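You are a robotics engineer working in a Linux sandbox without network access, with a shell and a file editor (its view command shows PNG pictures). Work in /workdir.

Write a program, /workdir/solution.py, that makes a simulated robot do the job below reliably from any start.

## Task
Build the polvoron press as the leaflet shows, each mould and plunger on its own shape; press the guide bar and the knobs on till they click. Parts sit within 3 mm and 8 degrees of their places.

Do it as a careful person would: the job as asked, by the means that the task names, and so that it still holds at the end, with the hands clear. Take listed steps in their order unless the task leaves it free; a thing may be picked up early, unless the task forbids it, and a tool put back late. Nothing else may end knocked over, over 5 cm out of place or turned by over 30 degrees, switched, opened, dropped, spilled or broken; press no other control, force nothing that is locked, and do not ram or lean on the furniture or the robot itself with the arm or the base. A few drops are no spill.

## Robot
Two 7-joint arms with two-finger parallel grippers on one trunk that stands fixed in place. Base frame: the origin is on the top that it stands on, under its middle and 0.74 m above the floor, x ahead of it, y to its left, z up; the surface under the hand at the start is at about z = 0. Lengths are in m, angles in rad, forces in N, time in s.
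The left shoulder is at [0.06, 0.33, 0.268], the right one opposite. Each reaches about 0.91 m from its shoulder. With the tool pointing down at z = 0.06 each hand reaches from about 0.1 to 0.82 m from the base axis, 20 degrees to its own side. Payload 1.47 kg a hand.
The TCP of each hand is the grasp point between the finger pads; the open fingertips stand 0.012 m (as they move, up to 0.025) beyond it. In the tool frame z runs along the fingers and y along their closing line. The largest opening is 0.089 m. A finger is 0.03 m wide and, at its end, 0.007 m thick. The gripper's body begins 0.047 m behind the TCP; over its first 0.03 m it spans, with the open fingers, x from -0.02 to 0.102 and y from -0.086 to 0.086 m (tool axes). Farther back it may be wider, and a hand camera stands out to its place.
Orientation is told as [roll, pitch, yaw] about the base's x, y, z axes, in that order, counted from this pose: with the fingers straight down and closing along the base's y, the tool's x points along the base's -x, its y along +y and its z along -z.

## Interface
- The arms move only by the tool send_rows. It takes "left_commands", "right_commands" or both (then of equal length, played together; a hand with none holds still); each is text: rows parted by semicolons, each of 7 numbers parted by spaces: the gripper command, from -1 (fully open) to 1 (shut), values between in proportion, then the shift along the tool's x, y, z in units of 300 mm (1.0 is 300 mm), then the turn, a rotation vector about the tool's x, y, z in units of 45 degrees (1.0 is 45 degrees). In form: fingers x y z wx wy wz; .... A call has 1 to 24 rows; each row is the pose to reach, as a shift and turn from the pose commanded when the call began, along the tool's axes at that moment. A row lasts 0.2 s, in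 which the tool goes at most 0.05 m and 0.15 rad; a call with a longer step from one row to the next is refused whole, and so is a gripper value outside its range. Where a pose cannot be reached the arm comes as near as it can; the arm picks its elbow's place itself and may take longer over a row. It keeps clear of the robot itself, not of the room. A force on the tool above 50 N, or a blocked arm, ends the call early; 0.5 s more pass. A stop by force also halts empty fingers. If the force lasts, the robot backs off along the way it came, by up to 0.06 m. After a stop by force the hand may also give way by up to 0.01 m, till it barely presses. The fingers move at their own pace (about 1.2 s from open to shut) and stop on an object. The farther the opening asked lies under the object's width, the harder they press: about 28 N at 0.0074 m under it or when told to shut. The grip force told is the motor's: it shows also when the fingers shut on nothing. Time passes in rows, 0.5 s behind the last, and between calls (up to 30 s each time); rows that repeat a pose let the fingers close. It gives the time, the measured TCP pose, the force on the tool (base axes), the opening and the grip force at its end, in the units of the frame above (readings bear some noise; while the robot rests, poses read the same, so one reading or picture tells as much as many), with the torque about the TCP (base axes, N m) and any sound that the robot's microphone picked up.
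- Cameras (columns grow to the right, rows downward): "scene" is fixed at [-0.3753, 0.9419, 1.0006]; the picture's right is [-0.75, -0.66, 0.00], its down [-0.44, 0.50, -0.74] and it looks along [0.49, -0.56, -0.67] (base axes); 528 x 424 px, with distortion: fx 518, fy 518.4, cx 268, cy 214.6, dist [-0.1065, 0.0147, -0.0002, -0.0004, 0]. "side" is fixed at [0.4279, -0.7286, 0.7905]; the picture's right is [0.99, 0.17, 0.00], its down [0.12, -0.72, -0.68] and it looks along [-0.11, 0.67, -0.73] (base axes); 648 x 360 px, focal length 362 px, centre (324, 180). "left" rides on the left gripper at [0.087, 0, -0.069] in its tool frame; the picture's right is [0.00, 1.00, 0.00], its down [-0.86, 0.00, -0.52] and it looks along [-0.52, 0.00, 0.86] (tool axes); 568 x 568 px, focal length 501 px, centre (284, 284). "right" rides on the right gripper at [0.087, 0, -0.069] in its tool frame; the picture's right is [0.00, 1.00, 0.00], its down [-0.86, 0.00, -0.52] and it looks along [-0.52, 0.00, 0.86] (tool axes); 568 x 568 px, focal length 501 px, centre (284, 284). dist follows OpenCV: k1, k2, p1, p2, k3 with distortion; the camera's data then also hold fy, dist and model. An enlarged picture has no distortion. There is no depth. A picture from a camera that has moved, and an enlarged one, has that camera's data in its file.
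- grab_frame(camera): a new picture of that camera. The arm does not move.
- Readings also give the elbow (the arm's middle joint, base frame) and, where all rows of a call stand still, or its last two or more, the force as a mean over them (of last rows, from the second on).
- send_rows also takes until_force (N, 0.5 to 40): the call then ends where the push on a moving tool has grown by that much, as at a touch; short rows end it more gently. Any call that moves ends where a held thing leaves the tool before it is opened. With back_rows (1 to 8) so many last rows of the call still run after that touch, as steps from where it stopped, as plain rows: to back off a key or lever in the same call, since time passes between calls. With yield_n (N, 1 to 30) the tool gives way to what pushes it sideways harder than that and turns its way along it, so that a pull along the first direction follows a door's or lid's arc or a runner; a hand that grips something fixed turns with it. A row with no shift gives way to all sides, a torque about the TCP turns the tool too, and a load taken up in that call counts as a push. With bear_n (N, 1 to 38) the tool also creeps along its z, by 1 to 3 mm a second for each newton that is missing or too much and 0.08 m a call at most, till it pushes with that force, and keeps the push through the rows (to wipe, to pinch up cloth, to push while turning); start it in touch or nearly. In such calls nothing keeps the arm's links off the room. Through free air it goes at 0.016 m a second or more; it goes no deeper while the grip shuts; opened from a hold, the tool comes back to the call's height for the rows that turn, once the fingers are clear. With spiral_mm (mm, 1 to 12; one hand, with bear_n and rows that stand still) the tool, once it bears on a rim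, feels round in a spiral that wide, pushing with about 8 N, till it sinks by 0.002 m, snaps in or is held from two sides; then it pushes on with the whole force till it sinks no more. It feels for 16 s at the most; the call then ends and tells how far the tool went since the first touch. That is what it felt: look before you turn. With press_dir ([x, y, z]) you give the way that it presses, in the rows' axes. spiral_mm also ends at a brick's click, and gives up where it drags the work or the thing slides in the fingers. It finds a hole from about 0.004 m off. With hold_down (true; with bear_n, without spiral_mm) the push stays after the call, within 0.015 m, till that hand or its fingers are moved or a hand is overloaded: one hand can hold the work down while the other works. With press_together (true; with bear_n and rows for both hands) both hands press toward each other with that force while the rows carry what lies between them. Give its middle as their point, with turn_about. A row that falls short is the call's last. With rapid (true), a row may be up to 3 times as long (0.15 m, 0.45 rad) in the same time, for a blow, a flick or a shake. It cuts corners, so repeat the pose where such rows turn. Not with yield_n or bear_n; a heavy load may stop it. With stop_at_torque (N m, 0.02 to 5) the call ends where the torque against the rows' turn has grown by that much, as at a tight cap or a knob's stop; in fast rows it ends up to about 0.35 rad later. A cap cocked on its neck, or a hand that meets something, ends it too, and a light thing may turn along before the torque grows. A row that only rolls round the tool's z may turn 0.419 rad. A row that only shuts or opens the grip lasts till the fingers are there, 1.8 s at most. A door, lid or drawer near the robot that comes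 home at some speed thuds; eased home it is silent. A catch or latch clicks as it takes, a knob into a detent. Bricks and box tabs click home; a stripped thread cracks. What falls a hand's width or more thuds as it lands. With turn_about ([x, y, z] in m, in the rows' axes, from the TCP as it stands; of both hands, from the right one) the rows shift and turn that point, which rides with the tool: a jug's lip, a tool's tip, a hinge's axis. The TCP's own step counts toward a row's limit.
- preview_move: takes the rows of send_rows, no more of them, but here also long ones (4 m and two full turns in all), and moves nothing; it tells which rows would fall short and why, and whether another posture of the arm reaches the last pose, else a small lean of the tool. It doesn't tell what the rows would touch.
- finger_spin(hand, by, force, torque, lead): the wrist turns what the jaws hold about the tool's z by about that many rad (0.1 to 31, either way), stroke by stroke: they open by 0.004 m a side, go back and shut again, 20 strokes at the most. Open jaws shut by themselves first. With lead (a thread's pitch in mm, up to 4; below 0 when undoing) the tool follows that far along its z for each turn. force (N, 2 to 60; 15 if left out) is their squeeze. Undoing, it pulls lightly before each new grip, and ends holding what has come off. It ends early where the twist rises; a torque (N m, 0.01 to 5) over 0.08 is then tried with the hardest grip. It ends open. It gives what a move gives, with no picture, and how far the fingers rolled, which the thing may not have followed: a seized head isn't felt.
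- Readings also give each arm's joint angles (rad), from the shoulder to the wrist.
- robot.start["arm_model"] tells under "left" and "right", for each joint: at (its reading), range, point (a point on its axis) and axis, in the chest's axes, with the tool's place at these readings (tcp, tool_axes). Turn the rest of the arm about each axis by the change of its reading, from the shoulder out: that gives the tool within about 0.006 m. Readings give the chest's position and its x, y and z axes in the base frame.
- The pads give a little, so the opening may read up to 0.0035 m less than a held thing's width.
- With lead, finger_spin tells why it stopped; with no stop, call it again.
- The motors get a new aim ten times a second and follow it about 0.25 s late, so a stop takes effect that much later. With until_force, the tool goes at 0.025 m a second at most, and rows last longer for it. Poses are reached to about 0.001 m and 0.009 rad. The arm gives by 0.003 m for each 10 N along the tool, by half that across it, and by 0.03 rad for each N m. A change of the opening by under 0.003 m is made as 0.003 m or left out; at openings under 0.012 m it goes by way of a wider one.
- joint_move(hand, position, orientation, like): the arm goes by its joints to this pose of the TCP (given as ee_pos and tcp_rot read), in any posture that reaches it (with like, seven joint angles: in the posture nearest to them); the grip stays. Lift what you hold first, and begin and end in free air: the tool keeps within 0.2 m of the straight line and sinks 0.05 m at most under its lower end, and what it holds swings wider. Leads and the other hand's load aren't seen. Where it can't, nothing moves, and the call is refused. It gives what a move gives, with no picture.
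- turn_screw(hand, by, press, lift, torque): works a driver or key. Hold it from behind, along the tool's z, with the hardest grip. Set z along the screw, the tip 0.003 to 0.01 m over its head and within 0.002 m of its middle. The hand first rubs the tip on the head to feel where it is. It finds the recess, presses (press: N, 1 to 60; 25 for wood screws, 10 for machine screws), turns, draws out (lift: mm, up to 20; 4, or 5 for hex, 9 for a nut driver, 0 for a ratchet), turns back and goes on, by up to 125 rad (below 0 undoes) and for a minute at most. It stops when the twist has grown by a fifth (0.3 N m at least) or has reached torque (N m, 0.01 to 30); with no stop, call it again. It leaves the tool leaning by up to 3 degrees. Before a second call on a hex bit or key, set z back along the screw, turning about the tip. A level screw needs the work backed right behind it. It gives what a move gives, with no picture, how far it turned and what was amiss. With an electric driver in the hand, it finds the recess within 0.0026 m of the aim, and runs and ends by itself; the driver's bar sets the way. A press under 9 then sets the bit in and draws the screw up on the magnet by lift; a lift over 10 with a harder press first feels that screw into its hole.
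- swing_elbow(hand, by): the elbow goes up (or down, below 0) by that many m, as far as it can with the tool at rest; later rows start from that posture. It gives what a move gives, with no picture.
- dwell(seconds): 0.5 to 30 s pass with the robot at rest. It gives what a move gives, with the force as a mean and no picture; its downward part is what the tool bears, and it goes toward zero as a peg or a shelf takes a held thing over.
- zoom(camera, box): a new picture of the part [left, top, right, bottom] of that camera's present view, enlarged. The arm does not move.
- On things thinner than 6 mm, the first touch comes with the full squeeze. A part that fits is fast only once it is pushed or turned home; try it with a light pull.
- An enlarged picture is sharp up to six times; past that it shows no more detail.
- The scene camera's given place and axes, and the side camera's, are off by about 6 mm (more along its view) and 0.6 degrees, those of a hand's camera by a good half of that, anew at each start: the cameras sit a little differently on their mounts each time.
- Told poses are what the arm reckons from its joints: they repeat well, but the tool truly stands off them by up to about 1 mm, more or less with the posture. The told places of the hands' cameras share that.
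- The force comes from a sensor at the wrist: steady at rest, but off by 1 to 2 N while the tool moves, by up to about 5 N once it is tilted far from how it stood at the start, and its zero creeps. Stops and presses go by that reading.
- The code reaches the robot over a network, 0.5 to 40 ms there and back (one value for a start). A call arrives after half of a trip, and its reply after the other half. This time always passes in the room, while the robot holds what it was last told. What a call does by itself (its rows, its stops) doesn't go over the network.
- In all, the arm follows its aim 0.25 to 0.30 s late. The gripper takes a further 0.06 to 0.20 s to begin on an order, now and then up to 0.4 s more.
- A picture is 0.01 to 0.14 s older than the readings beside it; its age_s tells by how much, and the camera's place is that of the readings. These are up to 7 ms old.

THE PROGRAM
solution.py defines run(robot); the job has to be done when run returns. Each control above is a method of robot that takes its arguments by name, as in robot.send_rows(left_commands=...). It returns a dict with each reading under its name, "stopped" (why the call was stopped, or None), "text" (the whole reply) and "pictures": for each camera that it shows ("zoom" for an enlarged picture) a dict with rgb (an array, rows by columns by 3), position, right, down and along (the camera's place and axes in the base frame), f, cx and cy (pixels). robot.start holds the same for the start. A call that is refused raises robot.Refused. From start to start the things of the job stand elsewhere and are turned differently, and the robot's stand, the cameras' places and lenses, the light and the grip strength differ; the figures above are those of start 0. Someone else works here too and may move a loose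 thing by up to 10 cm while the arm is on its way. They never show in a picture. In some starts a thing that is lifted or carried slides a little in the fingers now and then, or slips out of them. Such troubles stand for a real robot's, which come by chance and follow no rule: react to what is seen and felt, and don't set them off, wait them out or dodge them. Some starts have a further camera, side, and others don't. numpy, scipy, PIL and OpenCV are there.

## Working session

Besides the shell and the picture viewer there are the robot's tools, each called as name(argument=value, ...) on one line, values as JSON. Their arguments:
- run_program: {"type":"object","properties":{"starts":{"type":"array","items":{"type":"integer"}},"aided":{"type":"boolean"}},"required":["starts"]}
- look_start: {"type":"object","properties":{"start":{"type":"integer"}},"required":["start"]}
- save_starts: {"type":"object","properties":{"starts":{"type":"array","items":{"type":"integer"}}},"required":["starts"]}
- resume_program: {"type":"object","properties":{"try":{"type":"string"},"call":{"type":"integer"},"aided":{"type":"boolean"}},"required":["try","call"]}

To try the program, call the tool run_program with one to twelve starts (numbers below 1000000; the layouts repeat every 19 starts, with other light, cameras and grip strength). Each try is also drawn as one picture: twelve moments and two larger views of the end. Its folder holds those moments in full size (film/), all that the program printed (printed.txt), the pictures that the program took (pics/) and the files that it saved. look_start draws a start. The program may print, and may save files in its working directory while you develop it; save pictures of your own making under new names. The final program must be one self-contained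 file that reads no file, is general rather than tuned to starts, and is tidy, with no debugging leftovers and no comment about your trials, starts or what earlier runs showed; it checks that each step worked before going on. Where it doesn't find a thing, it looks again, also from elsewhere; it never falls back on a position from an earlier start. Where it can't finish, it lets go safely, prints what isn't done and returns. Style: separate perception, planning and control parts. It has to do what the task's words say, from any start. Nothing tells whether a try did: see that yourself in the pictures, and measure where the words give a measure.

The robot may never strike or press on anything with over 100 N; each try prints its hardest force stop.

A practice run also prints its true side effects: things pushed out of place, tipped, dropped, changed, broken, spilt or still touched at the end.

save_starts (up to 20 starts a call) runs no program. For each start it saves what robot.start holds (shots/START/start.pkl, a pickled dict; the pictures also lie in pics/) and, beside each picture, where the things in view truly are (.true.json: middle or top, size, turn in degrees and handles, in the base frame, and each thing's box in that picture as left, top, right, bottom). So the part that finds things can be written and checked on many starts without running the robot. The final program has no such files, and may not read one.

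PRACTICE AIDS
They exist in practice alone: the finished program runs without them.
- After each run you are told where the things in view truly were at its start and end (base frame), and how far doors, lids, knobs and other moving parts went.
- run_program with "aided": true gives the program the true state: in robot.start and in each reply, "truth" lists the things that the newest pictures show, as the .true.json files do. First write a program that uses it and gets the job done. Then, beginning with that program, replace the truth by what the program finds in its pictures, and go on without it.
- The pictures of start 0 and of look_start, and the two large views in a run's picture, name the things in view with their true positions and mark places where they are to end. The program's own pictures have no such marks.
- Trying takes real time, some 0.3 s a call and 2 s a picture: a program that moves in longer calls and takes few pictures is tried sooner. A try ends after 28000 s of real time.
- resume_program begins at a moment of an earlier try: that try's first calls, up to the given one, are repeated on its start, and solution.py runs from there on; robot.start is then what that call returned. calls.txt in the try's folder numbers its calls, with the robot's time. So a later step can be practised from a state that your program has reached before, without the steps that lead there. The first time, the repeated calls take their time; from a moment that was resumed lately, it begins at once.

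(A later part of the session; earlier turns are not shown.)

```bash
cd /workdir && cat src/g_job.py
```

```text
class Setback(Exception):
    """A step did not work out; the part is looked for and tried again."""


class BedMoved(Setback):
    """The bed has to be looked for, too."""


SURVEY_SPOTS = (("right", 0.32, 0.3), ("left", 0.32, 0.3), ("left", 0.32, 0.0), ("right", 0.3, 0.52),
                ("left", 0.3, 0.52), ("left", 0.12, 0.14), ("right", 0.12, 0.14), ("left", 0.15, 0.55),
                ("right", 0.15, 0.55), ("left", 0.45, 0.2), ("right", 0.45, 0.2))
ROUNDS, MOVES_PER_ROUND = 2, 7
BED_SPOTS = (("right", 0.34, 0.0), ("left", 0.34, 0.1), ("right", 0.34, 0.15), *SURVEY_SPOTS)


class Arms:
    """Both arms. One works at a time, and the other keeps out of its way."""

    def __init__(self, robot, scene):
        self.scene, self.by_side = scene, {side: Arm(robot, side) for side in ("left", "right")}
        self.working = self.by_side["right"]

    @property
    def idle(self):
        return next(arm for arm in self.by_side.values() if arm is not self.working)

    def nearest(self, point):
        return min(self.by_side, key=lambda side: distance_to(self.by_side[side].kinematics.shoulder, [point]))

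    def engage(self, side, tools):
        """Makes this arm the working one, and takes the other out of the way of the tool poses."""
        arm = self.working = self.by_side[side]
        postures = [arm.posture, *(best_posture(arm.kinematics, tool)[0] for tool in tools)]
        postures = [posture for posture in postures if posture is not None]
        busy = np.vstack([arm.kinematics.limbs(posture) for a, b in zip(postures, postures[1:] or postures)
                          for posture in np.linspace(a, b, 4)])
        if gap_between(self.idle.limbs(), busy) < AMPLE_GAP:
            parking = plan_parking(self.idle.kinematics, busy, self.scene.room)
            if difference(parking, self.idle.aim)[0] > 0.03:
                self.idle.travel(parking, self.scene.room)
        return arm

    def travel(self, goal):
        """Takes the working arm to the goal, unless that is too near the other one."""
        posture, _ = best_posture(self.working.kinematics, goal)
        return (posture is not None and gap_between(self.working.kinematics.limbs(posture), self.idle.limbs()) > LEAST_GAP
                and self.working.travel(goal, self.scene.room))

    def look_at(self, side, target, distance):
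        arm = self.by_side[side]
        tool = plan_look(arm.kinematics, arm.posture, target, distance, self.scene.room)
        if tool is None:
            return False
        self.engage(side, [tool])
        arrived = self.travel(tool)
        if arrived:
            arm.open_to(FULL_OPENING)
        return arrived

    def withdraw(self):
        for arm in self.by_side.values():
            if arm.aim[2, 3] < 0.25:
                arm.move(at_height(arm.aim, 0.25))


class Scout:
    """Takes the cameras to where they can find things."""

    def __init__(self, arms, scene):
        self.arms, self.scene = arms, scene

    def _tour(self, spots, seek):
        """Looks down at one spot after the other, till seek(look) tells that it has found what it wants."""
        return any(self.arms.look_at(side, np.array([x, y if side == "left" else -y, 0]), 0.45)
                   and seek(self.arms.working.look) for side, x, y in spots)

    def prepare(self):
        """Finds the bed, calibrates both cameras on it and finds the parts; tells whether the work can begin."""
        if not self.find_bed():
            return False
        self.scene.widen_room()
        for side in ("right", "left"):
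            if not (self.calibrate(side) or self.find_bed() and self.calibrate(side)):
                print(f"The {side} camera could not be calibrated; it is used as it is told to sit.")
        self._tour(SURVEY_SPOTS, self._first_survey)
        log('room', self.scene.room)  # dev
        log('survey', [(p.name, desc(p.pose) if p.pose is not None else None) for p in self.scene.parts])  # dev
        return True

    def find_bed(self):
        return self._tour(BED_SPOTS, self.scene.seek_bed)

    def _first_survey(self, look):
        missing = self.scene.survey(look)
        self.scene.widen_room()
        return not missing

    def _survey_afresh(self):
        for part in self.scene.loose():
            part.pose = None
        self._tour(SURVEY_SPOTS, lambda look: not self.scene.survey(look))

    def find(self, part):
        """Looks for a part around where it was last, then everywhere; it may have fallen over."""
        def seek(look):
            snap('find', look(), [], [])  # dev
            finds = [] if part.kind is BAR else scene.sight(part, look, last)
            if not finds:
                return part not in scene.survey(look)
            return any(self._examine(part, guess, view) for guess, view in finds[:2])

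        scene, last, part.pose = self.scene, part.pose, None
        spot = None if last is None else last[:3, 3] * [1, 1, 0]
        near = spot is not None and self.arms.look_at(self.arms.nearest(spot), spot, 0.42) and seek(self.arms.working.look)
        if not near and not self._tour(SURVEY_SPOTS, seek):
            self._survey_afresh()
        return part.pose is not None

    def _examine(self, part, guess, first_view):
        """Looks at what may be the part from two more sides; tells whether it is."""
        middle, views = part.middle(guess), [first_view]
        bearing = np.arctan2(guess[1, 2], guess[0, 2]) + np.pi / 4
        for aside in (0.08, -0.08):
            if self.arms.look_at(self.arms.nearest(middle), middle + aside * turn(UP * bearing)[:, 0], 0.3):
                views.append(self.arms.working.look(middle, part.span))
        return self.scene.settle(part, guess, views)

    def calibrate(self, side):
        """Finds how the hand's camera sits on its mount, by looking at the bed from four sides."""
        scene, views = self.scene, []
        middle = carry(scene.bed, UP * PLATE_Z)
        bearing = np.arctan2(*(middle - self.arms.by_side[side].kinematics.shoulder)[1::-1])
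        tools = [viewing_pose(middle, 0.32, bearing + yaw, pitch)
                 for yaw, pitch in ((0.8, 0.1), (2.3, 0.45), (3.9, 0.0), (5.5, 0.3))]
        arm = self.arms.engage(side, tools)
        for tool in tools:
            if self.arms.travel(tool):
                views += [arm.look(carry(scene.bed, [x, -0.01, PLATE_Z]), 0.06) for x in (-0.085, 0.085)]
        if len(views) < 4:
            return False
        mount, bed, agreement = calibrate(scene.assembly(), at_height(scene.bed, 0), views)
        log('calibrated', side, len(views), round(agreement, 2), desc(bed), desc(inverse(CAMERA_MOUNT) @ mount))  # dev
        if agreement > 0.6:
            arm.mount, scene.bed = mount, bed
        return agreement > 0.6


@dataclass
class Load:
    """A part in the fingers, and its pose in the tool's frame."""
    part: Part
    width: float
    hold: np.ndarray

    @property
    def grip(self):
        return Grip(inverse(self.hold), self.width, 0.0)

    def tool_for(self, place):
        return place @ inverse(self.hold)


class Fitter:
    """Takes one part to its seat. Each step checks its result and raises Setback if it failed."""

    def __init__(self, arms, scene):
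        self.arms, self.scene, self.tried = arms, scene, {part: [] for part in scene.parts}

    @property
    def arm(self):
        return self.arms.working

    def planner(self, part):
        kinematics = {side: arm.kinematics for side, arm in self.arms.by_side.items()}
        return Planner(self.scene, part, kinematics, self.arm.side, self.tried[part])

    def advance(self, part):
        """Moves the part once: onto its seat, or first to where it stands better. Tells whether it was seen there."""
        transfer = self.approach(part)
        load = self.pick(part, transfer.grip)
        if not self.scene.on_bed(*transfer.place[:2, 3]):
            self.set_down(load, transfer.place)
            return False
        try:
            self.carry_to(load, transfer.place)
            seat = self.insert(load, transfer.place)
        except Setback:
            self.set_down(load, self.easiest_place(load, self.planner(part).resting_places(np.eye(3))))
            raise
        if part.kind.clicks:
            self.press()
        self.release(load)
        if part.kind.clicks and not self.arm.clicked:
            self.press_from_above(part, seat)
        part.pose = seat
        self.verify(part, seat)
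        return True

    # Taking hold

    def confirm(self, part):
        if not self.scene.confirm(part, self.arm.look):
            snap('gone', self.arm.look(), [], [])  # dev
            raise Setback("it is not where it was")

    def approach(self, part):
        """Brings an open hand above the part, and gives the transfer that is to be made."""
        for _ in range(3):
            transfer, planned = self.planner(part).next_move(), part.pose
            if not transfer:
                raise Setback("there is no way to take it")
            pick, place = part.pose @ transfer.grip.tool, transfer.place @ transfer.grip.tool
            log('plan', part.name, transfer.side, round(transfer.cost, 2), desc(part.pose), np.degrees(tool_yaw(pick)).round(), np.degrees(tool_yaw(place)).round(), 'pitch', np.arcsin([pick[2, 0], place[2, 0]]), desc(transfer.place))  # dev
            arm = self.arms.engage(transfer.side, [at_height(pick, TRAVEL_Z), at_height(place, TRAVEL_Z)])
            if not self.arms.travel(at_height(pick, TRAVEL_Z)):
                self.tried[part].append((arm.side, pick))
                continue
            arm.open_to(transfer.grip.width + PICK_ROOM)
            lookout = highest_view(pick, part.pose[:3, 3] if stands(part.pose) else part.middle(part.pose))
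            if lookout[2, 3] < TRAVEL_Z:
                arm.move(lookout, **GENTLY)
            self.confirm(part)
            distance, angle = difference(planned, part.pose)
            if distance < 6 * MM and angle < 0.15:
                return transfer
        raise Setback("the hand did not get to it")

    def pick(self, part, grip):
        """Feels its way down beside the part, stays clear of whatever the fingertips touch there, and grips."""
        arm, opening = self.arm, grip.width + PICK_ROOM
        standing = stands(part.pose)
        above = part.pose[:3, 2] * (part.kind.height - part.kind.fingertip_z + 12 * MM) if standing else UP * 0.035
        self.tried[part].append((arm.side, part.pose @ grip.tool))
        if not arm.move(shifted(part.pose @ grip.tool, above + UP * 10 * MM), **GENTLY):
            raise Setback("the hand has no room above it")
        self.confirm(part)
        tool = part.pose @ grip.tool
        arm.move(shifted(tool, above), **GENTLY)
        spare = fingertip_reach(grip.width) - fingertip_reach(opening) + 1 * MM
        if not arm.move(shifted(tool, -UP * (spare + 1.5 * MM)), 5 * MM, until_force=4):
            tool = at_height(tool, max(tool[2, 3], arm.aim[2, 3] + spare))
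        log('  down', (tool - part.pose @ grip.tool)[:3, 3] * 1000, (arm.aim - tool)[:3, 3] * 1000, arm.reading('force'))  # dev
        if difference(tool, part.pose @ grip.tool)[0] < 8 * MM and arm.move(tool):
            arm.open_to(0)
            log('  grip', arm.opening, round(grip.width, 4), arm.reading('grasp_force'), arm.reading('force'))  # dev
            if abs(arm.opening - grip.width) < (1.5 if standing else 2.5) * MM and arm.holds:
                return Load(part, arm.opening, inverse(arm.aim) @ part.pose)
            arm.open_to(opening)
        arm.move(shifted(arm.aim, above))
        raise Setback("the fingers did not get it squarely")

    # Carrying

    def check_hold(self, load):
        if self.arm.reply["stopped"]:
            self.arm.rest(1.0)
        if not self.arm.holds:
            load.part.pose = self.arm.aim @ load.hold
            raise Setback("it slipped out of the fingers")

    def carry_to(self, load, place):
        arm = self.arm
        self.check_hold(load)
        arm.move(carrying(load.part, arm.aim, load.hold))
        self.check_hold(load)
        above = carrying(load.part, load.tool_for(place), load.hold)
        start, end = (carrying(load.part, straightened(tool), load.hold) for tool in (arm.aim, above))
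        posture, _ = best_posture(arm.kinematics, end)
        wrist_turn = 0.0 if posture is None else posture[6] - arm.posture[6]
        arrived = arm.follow([*route(arm.kinematics, start, end, wrist_turn), above])
        self.check_hold(load)
        if not arrived:
            log('  carry by joints', arm.posture, posture)  # dev
            arrived = self.arms.travel(shifted(above, UP * 0.05))
            self.check_hold(load)
        if not arrived:
            raise Setback("the hand did not get to its place")

    def measure_hold(self, load):
        """Sees how the part sits in the fingers; gives the picture."""
        part, arm = load.part, self.arm
        self.check_hold(load)
        view = arm.look(carry(arm.aim @ load.hold, UP * part.kind.outline_z / 2), 0.065 if part.kind is BAR else 0.04)
        fit = self.scene.fit_held(part, view, load.hold)
        log('    held', round(fit.score, 2), round(fit.support), desc(inverse(view.tool @ load.hold) @ fit.pose))  # dev
        snap('line', view, [(part.model, fit.pose)], [(self.scene.assembly(), self.scene.bed)])  # dev
        if fit.good(0.65):
            load.hold = inverse(view.tool) @ fit.pose
        elif fit.good(0):
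            raise Setback("it sits askew in the fingers")
        return view

    def easiest_place(self, load, places):
        return self.planner(load.part).placing(self.arm.side, load.grip, places, self.arm.posture)[1]

    def set_down(self, load, place):
        """Sets the part down at the place or, failing that, back where it was taken."""
        arm, part = self.arm, load.part
        for place in [part.pose] if place is None else [place, part.pose]:
            with contextlib.suppress(Setback):
                self.carry_to(load, place)
                break
        with contextlib.suppress(Setback):
            self.measure_hold(load)
        self.check_hold(load)
        tool = load.tool_for(place)
        if arm.follow([at_height(tool, arm.aim[2, 3]), shifted(tool, UP * 0.02)], **GENTLY):
            arm.move(shifted(tool, -UP * 0.015), 5 * MM, until_force=4)
        self.check_hold(load)
        log('  set down', desc(arm.aim @ load.hold), arm.reading('force'))  # dev
        part.pose = arm.aim @ load.hold
        self.release(load)

    # Seating

    def measure_seat(self, load, seat, close):
        """Sees where the seat truly is."""
        scene, arm, part = self.scene, self.arm, load.part
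        blockers = [(part.model, arm.aim @ load.hold)]
        wide = arm.look()
        fit = scene.track_bed([wide, close], blockers)
        log('    bed', round(fit.score, 2), round(fit.support), desc(fit.pose))  # dev
        if fit.good(0) and not fit.good(0.45):
            snap('nobed', wide, [], [(scene.assembly(), scene.bed)])  # dev
            raise BedMoved("the bed is not where it was")
        seat = nearest_turn(part, scene.seat_of(part), seat)
        return shifted(seat, scene.stem_offset(part, arm.look, blockers)) if part.kind is KNOB else seat

    def line_up(self, load, seat):
        """Brings the part just above its seat, as the camera sees both; gives the seat."""
        arm, part = self.arm, load.part
        seat = self.measure_seat(load, seat, self.measure_hold(load))
        for _ in range(4):
            if self.easiest_place(load, [seat]) is None:
                seat = self.easiest_place(load, seats(self.scene, part))
                if seat is None:
                    raise Setback("the hand has no room at the seat, as it holds the part now")
                self.carry_to(load, seat)
                seat = self.measure_seat(load, seat, self.measure_hold(load))
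            near = shifted(seat, UP * (part.kind.entry + 5 * MM))
            tool = load.tool_for(near)
            clear = tool[2, 3] + (0.045 if part.kind is BAR else 0.018)
            high = max(clear, arm.aim[2, 3])
            arm.follow([at_height(arm.aim, high), at_height(tool, high), at_height(tool, clear)])
            self.check_hold(load)
            if not arm.move(tool, 5 * MM, until_force=6):
                self.check_hold(load)
                arm.move(shifted(arm.aim, UP * 8 * MM))
            close = self.measure_hold(load)
            if part.kind is not KNOB:
                seat = self.measure_seat(load, seat, close)
            distance, angle = difference(near, arm.aim @ load.hold)
            log('  line', desc(inverse(seat) @ arm.aim @ load.hold))  # dev
            if distance < 3 * MM and angle < 0.04:
                return seat
        raise Setback("it cannot be lined up with its seat")

    def insert(self, load, seat):
        arm, kind = self.arm, load.part.kind
        arm.clicked = False
        for _ in range(3):
            seat = self.line_up(load, seat)
            tool = load.tool_for(seat)
            depth = tool[2, 3] + (3.0 if kind.clicks else 1.8) * MM
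            arm.move(at_height(tool, max(arm.aim[2, 3], tool[2, 3] + kind.entry + 3 * MM)))
            arm.move(shifted(tool, -UP * 3 * MM), 4 * MM, until_force=8)
            self.check_hold(load)
            log('  insert', round((arm.measured()[2, 3] - tool[2, 3]) * 1000, 1), arm.reading('force'))  # dev
            if depth < arm.measured()[2, 3] < tool[2, 3] + kind.entry + 2 * MM:
                arm.bear_down(10, spiral_mm=3)
                arm.relax()
                self.check_hold(load)
                log('  spiral', round((arm.measured()[2, 3] - tool[2, 3]) * 1000, 1), arm.reading('force'))  # dev
            if arm.measured()[2, 3] <= depth or (kind.clicks and arm.clicked):
                return seat
            arm.move(at_height(arm.aim, max(arm.aim[2, 3], tool[2, 3] + kind.entry) + 0.03), 0.012)
        raise Setback("it does not go onto its seat")

    def press(self):
        """Presses ever harder till the click comes, or till the fingers slide."""
        arm = self.arm
        floor = arm.measured()[2, 3] - 5 * MM
        for force in (14, 22, 30, 38):
            if not arm.clicked and arm.measured()[2, 3] > floor:
                arm.bear_down(force)
                log('  press', force, round((arm.measured()[2, 3] - floor) * 1000 - 5, 1), arm.reading('force'), arm.clicked)  # dev
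        arm.relax()

    def press_from_above(self, part, seat):
        """Presses on the part's top with the shut fingertips."""
        arm = self.arm
        arm.open_to(0)
        for x in (26 * MM, -26 * MM) if part.kind is BAR else (0, 0):
            top = tool_pose(carry(seat, [x, 0, part.kind.height]), tool_yaw(arm.aim)) @ pose(-UP * fingertip_reach(0))
            if not arm.clicked and arm.move(at_height(top, arm.aim[2, 3])):
                arm.move(shifted(top, -UP * 4 * MM), 4 * MM, until_force=6)
                self.press()
                arm.move(shifted(top, UP * 0.04))
        arm.open_to(FULL_OPENING / 2)

    def release(self, load):
        arm, kind = self.arm, load.part.kind
        arm.open_to(load.width + RELEASE_ROOM)
        arm.move(shifted(arm.aim, UP * (kind.height - kind.fingertip_z + 25 * MM)))

    def verify(self, part, seat):
        """Sees whether the part sits where it should. One that has to click is home only when it did."""
        part.fitted = part.kind.clicks and self.arm.clicked
        if not part.fitted:
            fit = self.scene.seating(part, seat, self.arm.look)
            if not (fit.good() and is_home(fit.pose, seat)) and self.arms.look_at(self.arm.side, seat[:3, 3], 0.3):
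                fit = self.scene.seating(part, seat, self.arm.look)
            if not fit.good():
                raise Setback("it is not on its seat")
            part.pose = fit.pose
            part.fitted = is_home(fit.pose, seat) and not part.kind.clicks
        log('  fitted', part.name, part.fitted)  # dev


def is_home(place, seat):
    offset = inverse(seat) @ place
    return np.hypot(*offset[:2, 3]) < 3 * MM and abs(offset[2, 3]) < 3.5 * MM and difference(seat, place)[1] < 0.1


def bring_home(part, scout, fitter):
    """Works on one part till it is fitted, and looks for it anew whenever its place is in doubt."""
    seen = part.pose is not None
    for _ in range(MOVES_PER_ROUND):
        if part.fitted or not (seen or scout.find(part)):
            return
        try:
            seen = fitter.advance(part)
        except Setback as setback:
            print(f"The {part.name}: {setback}.")
            log('SETBACK', part.name, setback)  # dev
            seen = False
            if isinstance(setback, BedMoved):
                scout.find_bed()


def build(scene, scout, fitter):
    """Goes through the leaflet's steps. A part that resists gets another turn after the others of its step."""
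    for kind in (MOULD, PLUNGER, BAR, KNOB):
        step = [part for part in scene.parts if part.kind is kind]
        for part in step * ROUNDS:
            bring_home(part, scout, fitter)
        if not all(part.fitted for part in step):
            return


def run(robot):
    scene = Scene()
    arms = Arms(robot, scene)
    scout = Scout(arms, scene)
    if scout.prepare():
        experiment(scene, arms, scout, Fitter(arms, scene))  # dev
        build(scene, scout, Fitter(arms, scene))
    else:
        print("The bed was not found.")
    arms.withdraw()
    left = [part.name for part in scene.loose()]
    print("Not fitted: " + ", ".join(left) + "." if left else "The press is built.")
```

```bash
cd /workdir && cat src/e1_motion.py src/e2_transfer.py src/f1_arm.py
```

```text
TRAVEL_Z = 0.2
LEAST_GAP, AMPLE_GAP = 0.2, 0.33


def hand_gaps(tool, opening, points):
    """The least distance from each of the hand's boxes to the points, up to 0.1 m."""
    local = carry(inverse(tool), points)
    local = local[(np.abs(local - (0.025, 0, -0.11)) < (0.2, 0.2, 0.25)).all(1)][:, None]
    boxes = hand_boxes(opening)
    outside = np.maximum(np.maximum(boxes[:, 0] - local, local - boxes[:, 1]), 0)
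    return np.sqrt((outside ** 2).sum(2).min(0, initial=0.01))


def best_posture(kinematics, tool):
    """The easiest posture for a tool pose and its strain; (None, inf) where there is no natural one."""
    room = hand_gaps(tool, FULL_OPENING, kinematics.shoulder - np.outer([0, 0.07, 0.14, 0.21], UP)).min()
    q = kinematics.solve(tool, np.linspace(-2.9, 2.9, 88))
    if len(q) and room > 0.08:
        margins = np.minimum(q - kinematics.limits[:, 0], kinematics.limits[:, 1] - q)
        strain = (np.maximum(0.4 - margins, 0) ** 2).sum(1) * 25 + q[:, 2] ** 2 + q[:, 4] ** 2 + 0.1 * q[:, 0] ** 2
        strain += 10 * np.maximum(0.8 - q[:, 3], 0) ** 2 + 100 * (0.1 - room)
        if strain.min() < 5:
            return q[strain.argmin()], strain.min()
    return None, np.inf


def route(kinematics, start, goal, wrist_turn):
    """Poses along a line that skirts the arm's own base, while the last joint turns by about wrist_turn."""
    shares = np.linspace(0, 1, 21)
    line = start[:3, 3] + np.outer(shares, goal[:3, 3] - start[:3, 3])
    spokes = line[:, :2] - kinematics.shoulder[:2]
    radii, bearings = np.linalg.norm(spokes, axis=1), np.unwrap(np.arctan2(spokes[:, 1], spokes[:, 0]))
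    least = np.interp(shares, [0, 1], np.minimum(radii[[0, -1]], 0.28))
    line[:, :2] = kinematics.shoulder[:2] + unit(spokes) * np.maximum(radii, least)[:, None]

    first, last = tool_yaw(start), tool_yaw(goal)
    expected = -np.sign(kinematics.axes[6] @ kinematics.tool[:3, 2]) * wrist_turn
    winding = expected + wrap(last - first - (bearings[-1] - bearings[0]) - expected)
    leans = upright(0, 0, 0, -first) @ start, upright(0, 0, 0, -last) @ goal
    yaws = first + bearings - bearings[0] + shares * winding
    return [pose(point, turn(UP * yaw) @ between(*leans, share)[:3, :3])
            for point, yaw, share in zip(line, yaws, shares)]


def straightened(tool):
    """The tool with its fingers down if it leans far, so that it sweeps no wide circle when it turns."""
    return tool if -tool[2, 2] > np.cos(0.7) else tool_pose(tool[:3, 3], tool_yaw(tool))


def paced(path, step, swing):
    """Evenly timed poses along the path, at most step and swing apart; the path's start is left out."""
    gaps = np.array([difference(a, b) for a, b in zip(path, path[1:])])
    clock = np.r_[0, np.cumsum(np.max(gaps / [step, swing], axis=1) + 1e-9)]
    places = np.interp(np.linspace(0, clock[-1], int(np.ceil(clock[-1])) + 1)[1:], clock, np.arange(len(path)))
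    legs = np.minimum(places.astype(int), len(path) - 2)
    return [between(path[leg], path[leg + 1], place - leg) for leg, place in zip(legs, places)]


def viewing_pose(target, distance, yaw, pitch):
    """The tool pose whose camera has the target in the middle of its picture."""
    tool = tool_pose((0, 0, 0), yaw, pitch)
    camera = tool @ CAMERA_MOUNT
    return shifted(tool, target - distance * camera[:3, 2] - camera[:3, 3])


def sweep(room, tools):
    """How far the open hand stands out of the room at these poses."""
    corners = hand_corners(FULL_OPENING)
    return room.overhang(np.vstack([carry(tool, corners) for tool in tools]))


def plan_look(kinematics, posture_now, target, distance, room):
    """A tool pose within the room that looks steeply down at the target; None if there is none."""
    options = []
    for yaw, pitch in itertools.product(np.arange(16) * np.pi / 8, (CAMERA_TILT, 0.3, 0.05, -0.2)):
        tool = viewing_pose(target, distance, yaw, pitch)
        if sweep(room, [tool]) < 0 and room.overhang(tool[:3, 3]) < -0.08 and tool[2, 3] > 0.17:
            posture, strain = best_posture(kinematics, tool)
            if posture is not None:
                travel = np.abs(posture - posture_now).max()
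                options.append((strain + 3 * (pitch - CAMERA_TILT) ** 2 + 0.15 * travel, tool))
    return min(options, key=lambda option: option[0])[1] if options else None


def highest_view(tool, target):
    """The tool raised as far, up to the height of travel, as its camera keeps the target well in view."""
    for height in spaced(-TRAVEL_Z, -min(tool[2, 3] + 0.04, TRAVEL_Z), 0.01):
        seen = carry(inverse(at_height(tool, -height) @ CAMERA_MOUNT), target)
        if np.abs(seen[:2]).max() < 0.53 * seen[2] - 0.03:
            break
    return at_height(tool, -height)


def gap_between(points, others):
    return np.linalg.norm(points[:, None] - others, axis=2).min()


def plan_parking(kinematics, busy, room):
    """Where a hand waits: folded in, and swung outward as far as the busy points ask and the free room allows."""
    options = []
    for swing in np.arange(5) * 0.35 * kinematics.outward:
        tool = tool_pose(kinematics.shoulder + (0.23 * np.cos(swing), 0.23 * np.sin(swing), 0.07), np.pi + swing)
        posture, _ = best_posture(kinematics, tool)
        if posture is not None and (not swing or room.overhang(carry(tool, CAMERA_MOUNT[:3, 3])) < 0):
            options.append((min(gap_between(kinematics.limbs(posture), busy), AMPLE_GAP), tool))
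    return max(options, key=lambda option: option[0])[1]


def distance_to(point, others):
    return min(np.hypot(*(point[:2] - other[:2])) for other in others)
PICK_ROOM, RELEASE_ROOM = 12 * MM, 8 * MM
PITCHES = (0, -0.2, 0.2, -0.35, 0.35, -0.5, -0.65)
TURNING_PITCHES = (-0.65, -0.6, -0.55, -0.5, -0.4, -0.15, 0.15, 0.5, 0.8, 0.85, 0.9, 0.95, 1.0)


@dataclass(frozen=True, eq=False)
class Grip:
    """A way to hold a part: the tool's pose in the part's frame, and the width between the pads."""
    tool: np.ndarray
    width: float
    cost: float


@dataclass(frozen=True, eq=False)
class Transfer:
    """One arm takes a part with a grip and sets it down at place."""
    side: str
    grip: Grip
    place: np.ndarray
    cost: float


def closing_lines(part):
    """(tool yaw, middle, width, cost) of each direction in which the pads hold the upright part firmly."""
    yaws = np.arange(24) * np.pi / 12
    if part.kind is BAR:
        return [(yaw, np.zeros(2), 2 * BAR_HALF_WIDTH, 0.0) for yaw in (0, np.pi)]
    if part.kind is not MOULD:
        return [(yaw, np.zeros(2), 13 * MM if part.kind is PLUNGER else 2 * KNOB_RADIUS, 0.0) for yaw in yaws]
    shape, lines = part.shape, []
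    for yaw in yaws:
        across = np.array([-np.sin(yaw), np.cos(yaw)])
        reach = shape.outline(MOULD_WALL, 360)[0] @ across
        flats = np.pi / 2 if shape.long_radius else np.pi / 3 if shape.sides == 3 else shape.period
        if not flats or abs(wrap(yaw + np.pi / 2 - shape.first_side, flats)) < 1e-6:
            width = reach.max() - reach.min()
            lines.append((yaw, across * (reach.max() + reach.min()) / 2, width, 2.0 * (width > 45 * MM)))
    return lines


def grips(part, pitches):
    for (yaw, middle, width, cost), pitch in itertools.product(closing_lines(part), pitches):
        aside = -9 * MM * np.clip(pitch / 0.3, -1, 1)
        height = part.kind.fingertip_z + (PAD_HALF_WIDTH - abs(aside)) * abs(np.sin(pitch))
        tool = tool_pose((*middle, height), yaw, pitch) @ pose((-aside, 0, -fingertip_reach(width)))
        yield Grip(tool, width, cost + 5 * abs(pitch))


def can_set_down(part, grip, place):
    """Whether the part meets the table about as soon as the fingertips do."""
    corners = carry(place @ grip.tool, [(x, 0, fingertip_reach(grip.width)) for x in (-PAD_HALF_WIDTH, PAD_HALF_WIDTH)])
    return corners[:, 2].min() > part.lowest(place) - 4 * MM


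def waist_grips(part, place, yaw, pitch):
    """Grips with this lean along a toppled part's waist; those whose pads cover most of it come first."""
    line = carry(place, np.outer(np.linspace(*part.kind.waist, 16), UP))
    tool = tool_pose((*line.mean(0)[:2], max(part.lowest(place) + 1.5 * MM, line[:, 2].min() - 7 * MM)), yaw, pitch)
    width = 2 * COLLAR_RADIUS if part.kind is PLUNGER else np.ptp(carry(place, part.model.skin) @ tool[:3, 1])
    tool = tool @ pose((PAD_HALF_WIDTH * np.sign(tool[2, 0]), 0, -fingertip_reach(width)))
    found = []
    for offset in np.arange(-20, 21) * MM:
        slid = shifted(tool, offset * np.array([np.cos(yaw), np.sin(yaw), 0]))
        local = carry(inverse(slid), line)
        covered = (np.abs(local[:, 0]) < PAD_HALF_WIDTH) & (local[:, 2] < fingertip_reach(width))
        length = np.ptp(part.kind.waist) * covered.mean()
        if length > 6 * MM:
            found.append(Grip(inverse(place) @ slid, width, (max(15 * MM - length, 0) / (5 * MM)) ** 2 - length))
    return sorted(found, key=lambda grip: grip.cost)


def misses_head(part, grip, place):
    """Whether the fingers come down clear of a lying plunger's head."""
    head = carry(place, part.model.skin[part.model.skin[:, 2] <= HEAD_HEIGHT])
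    return all(hand_gaps(shifted(place @ grip.tool, UP * rise), grip.width, head).min() > 2.5 * MM for rise in (0, 0.01, 0.02))


def turning_grips(part, place, rotation):
    """For each lean of the hand, the best grip that takes the toppled part and sets it down with this rotation."""
    axis = place[:3, 2]
    yaws = np.arange(12) * np.pi / 6 if axis[2] < -0.7 else np.arctan2(axis[1], axis[0]) + np.array([0, np.pi])
    for yaw, pitch in itertools.product(yaws, TURNING_PITCHES):
        turned = rotation @ place[:3, :3].T @ tool_pose((0, 0, 0), yaw, pitch)[:3, :3]
        if turned[2, 2] < -0.2 and abs(turned[2, 1]) < 0.2:
            yield from itertools.islice((grip for grip in waist_grips(part, place, yaw, pitch)
                                         if can_set_down(part, grip, pose(rotation=rotation))
                                         and (part.kind is not PLUNGER or misses_head(part, grip, place))), 1)


class Clearance:
    """How much room the hand has among the things on the table, and before whatever stands around them."""

    def __init__(self, scene, without):
        self.points = np.vstack([carry(place, model.skin) for model, place in scene.things(without)])
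        self.room = scene.room

    def hand_cost(self, tool, opening):
        corners = carry(tool, hand_corners(opening))
        headroom = corners[:, 2].min() - 15 * MM
        if headroom < 1.5 * MM:
            return np.inf
        gaps = hand_gaps(tool, opening, self.points)
        fingers, body = gaps[:4].min(), min(gaps[4:].min(), headroom)
        overhang = self.room.overhang(corners)
        if min(fingers, body) < 1.5 * MM or overhang > 0.045:
            return np.inf
        shortfalls = (6 * MM - fingers) / (2 * MM), (15 * MM - body) / (6 * MM), (overhang + 0.01) / 0.02
        return (np.maximum(shortfalls, 0) ** 2).sum()

    def wrist_cost(self, limbs):
        """The same for the forearm and the wrist, which come low when the hand leans far."""
        wrist = limbs[6:18]
        gap = min(wrist[:, 2].min() - 15 * MM, gap_between(wrist, self.points) if wrist[:, 2].min() < 0.22 else 1)
        return np.inf if gap < 0.075 else (max(0.11 - gap, 0) / 0.02) ** 2

    def is_free(self, spot, radius):
        return np.linalg.norm(self.points[:, :2] - spot[:2], axis=1).min() > radius


class Planner:
    """Plans the moves of one part. It shuns the arms and tool poses, (side, tool), with which taking it has failed."""

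    def __init__(self, scene, part, kinematics, working_side, failed):
        self.scene, self.part, self.kinematics = scene, part, kinematics
        self.working_side, self.failed = working_side, failed
        self.clearance, self._rated = Clearance(scene, part), {}

    def next_move(self):
        """Onto the seat if that can be done, else to where the part is easier to take; None if it is stuck."""
        part = self.part
        if not stands(part.pose):
            direct = self._standing_up(part.pose)
            return direct if direct and direct.cost < 10 else self._laying_better() or direct
        for pitches in (PITCHES[:1], PITCHES):
            direct = self._easiest(part.pose, grips(part, pitches), seats(self.scene, part))
            if direct and direct.cost < 2.5:
                break
        return direct or self._easiest(part.pose, grips(part, PITCHES), self.resting_places(np.eye(3)))

    def _standing_up(self, start):
        return self._easiest(start, turning_grips(self.part, start, np.eye(3)), self.resting_places(np.eye(3)))

    def _laying_better(self):
        """A transfer after which the part lies on its side where it can be stood up."""
        part = self.part
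        on_top = part.pose[2, 2] < -0.7
        for rotation in [part.on_side @ turn(UP * roll) for roll in np.arange(12) * np.pi / 6] if on_top else [part.pose[:3, :3]]:
            holds = list(turning_grips(part, part.pose, rotation))
            for place in self.resting_places(rotation):
                first = self._easiest(part.pose, holds, [place])
                second = first and first.cost < 12 and self._standing_up(place)
                if second and second.cost < 10:
                    return first
        return None

    def resting_places(self, rotation):
        """Poses with this rotation, turned every way, on the nearest spots that are known to be level and free."""
        part, here = self.part, [self.part.pose[:3, 3]]
        spots = [spot for spot in self.scene.level_spots if part.kind is not BAR and self.clearance.is_free(spot, 0.04)
                 and not (tilt_of(part.pose) < 0.06 and distance_to(spot, here) < 0.02)]
        return [part.resting(turn(UP * yaw) @ rotation, spot) for spot in sorted(spots, key=lambda s: distance_to(s, here))[:6]
                for yaw in np.arange(12) * np.pi / 6]

    def _easiest(self, start, holds, places):
        picks, best = [], None
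        for side, grip in itertools.product(self.kinematics, holds):
            pick = start @ grip.tool
            cost, posture = self._rate(side, pick, grip.width + PICK_ROOM)
            alike = np.array([pick[:3, 1] @ tool[:3, 1] for _, tool in self.failed if difference(pick, tool)[0] < 0.02])
            cost += grip.cost + (3 * alike ** 2 + 2 * np.maximum(alike, 0)).sum()
            cost += (side != self.working_side) + 0.7 * sum(side == failed_side for failed_side, _ in self.failed)
            picks.append((cost, side, grip, posture))
        for cost, side, grip, posture in sorted(picks, key=lambda pick: pick[0]):
            if cost < (best.cost if best else np.inf):
                more, place = self.placing(side, grip, places, posture)
                if cost + more < (best.cost if best else np.inf):
                    best = Transfer(side, grip, place, cost + more)
        return best

    def placing(self, side, grip, places, posture_before):
        """The cost and the place where the arm most easily sets down what it holds; (inf, None) if nowhere."""
        options = [(np.inf, None)]
        for place in places:
            cost, posture = self._rate(side, place @ grip.tool, grip.width + RELEASE_ROOM)
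            if np.isfinite(cost) and (self.part.kind is BAR or can_set_down(self.part, grip, place)):
                options.append((cost + 0.25 * abs(posture[6] - posture_before[6]), place))
        return min(options, key=lambda option: option[0])

    def _rate(self, side, tool, opening):
        """A tool pose's cost by the room around the arm and the ease of the posture, and the posture above it."""
        key = side, *np.round(tool[:3].ravel(), 3)
        if key not in self._rated:
            self._rated[key] = self._rate_anew(side, tool, opening)
        return self._rated[key]

    def _rate_anew(self, side, tool, opening):
        kinematics = self.kinematics[side]
        others = np.array([other.shoulder for other in self.kinematics.values() if other is not kinematics])
        cost = self.clearance.hand_cost(tool, opening) + (max(0.45 - distance_to(tool[:3, 3], others), 0) / 0.13) ** 2
        for height in (tool[2, 3], max(tool[2, 3] + 0.03, TRAVEL_Z)):
            posture, strain = best_posture(kinematics, at_height(tool, height)) if np.isfinite(cost) else (None, 0)
            if posture is None or gap_between(limbs := kinematics.limbs(posture), others) < LEAST_GAP + 0.03:
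                return np.inf, None
            cost += strain / 2 + self.clearance.wrist_cost(limbs)
        return cost, posture


def carrying(part, tool, hold):
    """The tool raised so that the part passes over everything on the table, even if it slides a little."""
    height = POST_Z + (55 if part.kind is BAR else 25) * MM
    return shifted(tool, UP * max(height - part.lowest(tool @ hold), 0))


def seats(scene, part):
    """The part's seat in each of the turns in which it fits."""
    return [scene.seat_of(part) @ upright(0, 0, 0, yaw) for yaw in np.arange(0, 2 * np.pi - 0.01, part.period or np.pi / 12)]


def nearest_turn(part, seat, like):
    """The seat in that one of its fitting turns which is nearest to the pose like."""
    offset = yaw_of(inverse(seat) @ like)
    return seat @ upright(0, 0, 0, offset - wrap(offset, part.period) if part.period else offset)
ROW_STEP, ROW_SWING, ROWS_PER_CALL = 0.048, 0.145, 24
GENTLY = {"step": 0.02, "swing": 0.04, "until_force": 10}
SIDE_GIVE, AXIAL_GIVE = 0.15 * MM, 0.3 * MM


class Arm:
    """One arm with its gripper and its camera. aim is where the tool was last sent, or last seen to be."""

    def __init__(self, robot, side):
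        self.robot, self.side, self.reply = robot, side, robot.start
        self.kinematics = Kinematics(robot.start["arm_model"][side], np.array(robot.start["chest position"]))
        self.mount, self.fingers = CAMERA_MOUNT, -1.0
        self.focal = float(robot.start["pictures"][side]["f"])
        self.picture_size = np.array(robot.start["pictures"][side]["rgb"].shape[1::-1])
        self.aim, self.at_rest, self.clicked = self.measured(), True, False

    def _take(self, reply):
        self.reply, self.at_rest = reply, False
        self.clicked |= any(word in str(reply.get("heard")) for word in ("snap", "click"))

    def reading(self, name):
        return np.array(self.reply[f"{self.side}_{name}"], float)

    def measured(self):
        return pose(self.reading("ee_pos"), Rotation.from_euler("xyz", self.reading("tcp_rot")).as_matrix() @ FINGERS_DOWN)

    @property
    def posture(self):
        return self.reading("joint angles")

    @property
    def opening(self):
        return float(self.reading("width"))

    @property
    def holds(self):
        return self.fingers == 1 and self.opening > 4 * MM

    def limbs(self):
        return self.kinematics.limbs(self.posture)

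    def _commands(self, poses):
        steps = [inverse(self.aim) @ p for p in poses]
        rows = [[self.fingers, *(s[:3, 3] / 0.3), *(turn_vector(s[:3, :3]) / (np.pi / 4))] for s in steps]
        return {f"{self.side}_commands": ";".join(" ".join(f"{v:.5f}" for v in row) for row in rows)}

    def play(self, poses, **options):
        """Sends the poses as rows; tells whether the last one was reached without a stop."""
        for first in range(0, len(poses), ROWS_PER_CALL):
            rows = poses[first:first + ROWS_PER_CALL]
            try:
                self._take(self.robot.send_rows(**self._commands(rows), **options))
            except self.robot.Refused:
                return False
            if not self._arrived(rows[-1]):
                return False
        return True

    def _arrived(self, goal):
        distance, angle = difference(goal, self.measured())
        arrived = not self.reply["stopped"] and distance < 6 * MM and angle < 0.05
        self.aim = goal if arrived else self.measured()
        return arrived

    def follow(self, path, step=ROW_STEP, swing=ROW_SWING, **options):
        return self.play(paced([self.aim, *path], step, swing), **options)

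    def move(self, goal, step=ROW_STEP, **options):
        return self.follow([goal], step, **options)

    def bear_down(self, force, rows=6, **options):
        """Pushes straight down with the force, while easing whatever pushes the tool sideways."""
        eased = shifted(self.aim, self.reading("force") * (1, 1, 0) * SIDE_GIVE)
        self.play([eased] * rows, bear_n=force, press_dir=(-UP @ self.aim[:3, :3]).tolist(), **options)
        self.aim = self.measured()

    def relax(self):
        """Takes back the push that the tool still exerts."""
        self.play([shifted(self.aim, self.reading("force") * (SIDE_GIVE, SIDE_GIVE, AXIAL_GIVE))])
        self.aim = self.measured()

    def open_to(self, opening):
        self.fingers = float(np.clip(1 - 2 * opening / FULL_OPENING, -1, 1))
        self.play([self.aim])

    def rest(self, seconds=0.5):
        self._take(self.robot.dwell(seconds=seconds))
        self.at_rest = True

    def travel(self, goal, room):
        """Goes to the goal by way of the free air above everything on the table, and within the room."""
        if self.aim[2, 3] < TRAVEL_Z - 5 * MM:
            self.move(at_height(self.aim, TRAVEL_Z))
        above = at_height(goal, max(goal[2, 3], TRAVEL_Z))
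        posture, _ = best_posture(self.kinematics, above)
        return posture is not None and self._cross_to(above, posture, room) and (goal[2, 3] >= TRAVEL_Z or self.move(goal))

    def _cross_to(self, goal, posture, room):
        """Goes by the joints where that keeps the hand in the room, else along a line."""
        limit = max(sweep(room, [self.aim, goal]) + 0.015, 0.03)
        if sweep(room, [self.kinematics.tool_at(step) for step in np.linspace(self.posture, posture, 16)]) < limit:
            angles = Rotation.from_matrix(goal[:3, :3] @ FINGERS_DOWN).as_euler("xyz")
            with contextlib.suppress(self.robot.Refused):
                self._take(self.robot.joint_move(hand=self.side, position=goal[:3, 3].tolist(),
                                                 orientation=angles.tolist(), like=posture.tolist()))
                return self._arrived(goal)
        path = [*route(self.kinematics, straightened(self.aim), straightened(goal), posture[6] - self.posture[6]), goal]
        log('   by route', round(sweep(room, path), 3), round(limit, 3))  # dev
        return self.follow(path, **({} if sweep(room, path) < limit else GENTLY))

    def look(self, at=None, radius=0.04):
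        """A picture from the hand's camera: the whole one, or enlarged around a point."""
        if not self.at_rest:
            self.rest()
        if at is None:
            picture = self.robot.grab_frame(camera=self.side)["pictures"][self.side]
        else:
            point = carry(inverse(self.aim @ self.mount), at)
            scale = self.focal / max(point[2], 0.02)
            half = int(np.clip(radius * scale, self.picture_size.min() / 11.8, self.picture_size.min() / 2 - 1))
            middle = np.clip(point[:2] * scale + self.picture_size / 2, half, self.picture_size - half).astype(int)
            box = [int(v) for v in (*(middle - half), *(middle + half))]
            picture = self.robot.zoom(camera=self.side, box=box)["pictures"]["zoom"]
        self.aim = picture_pose(picture) @ inverse(CAMERA_MOUNT)
        return View(picture, self.aim, self.mount, self.opening)
```

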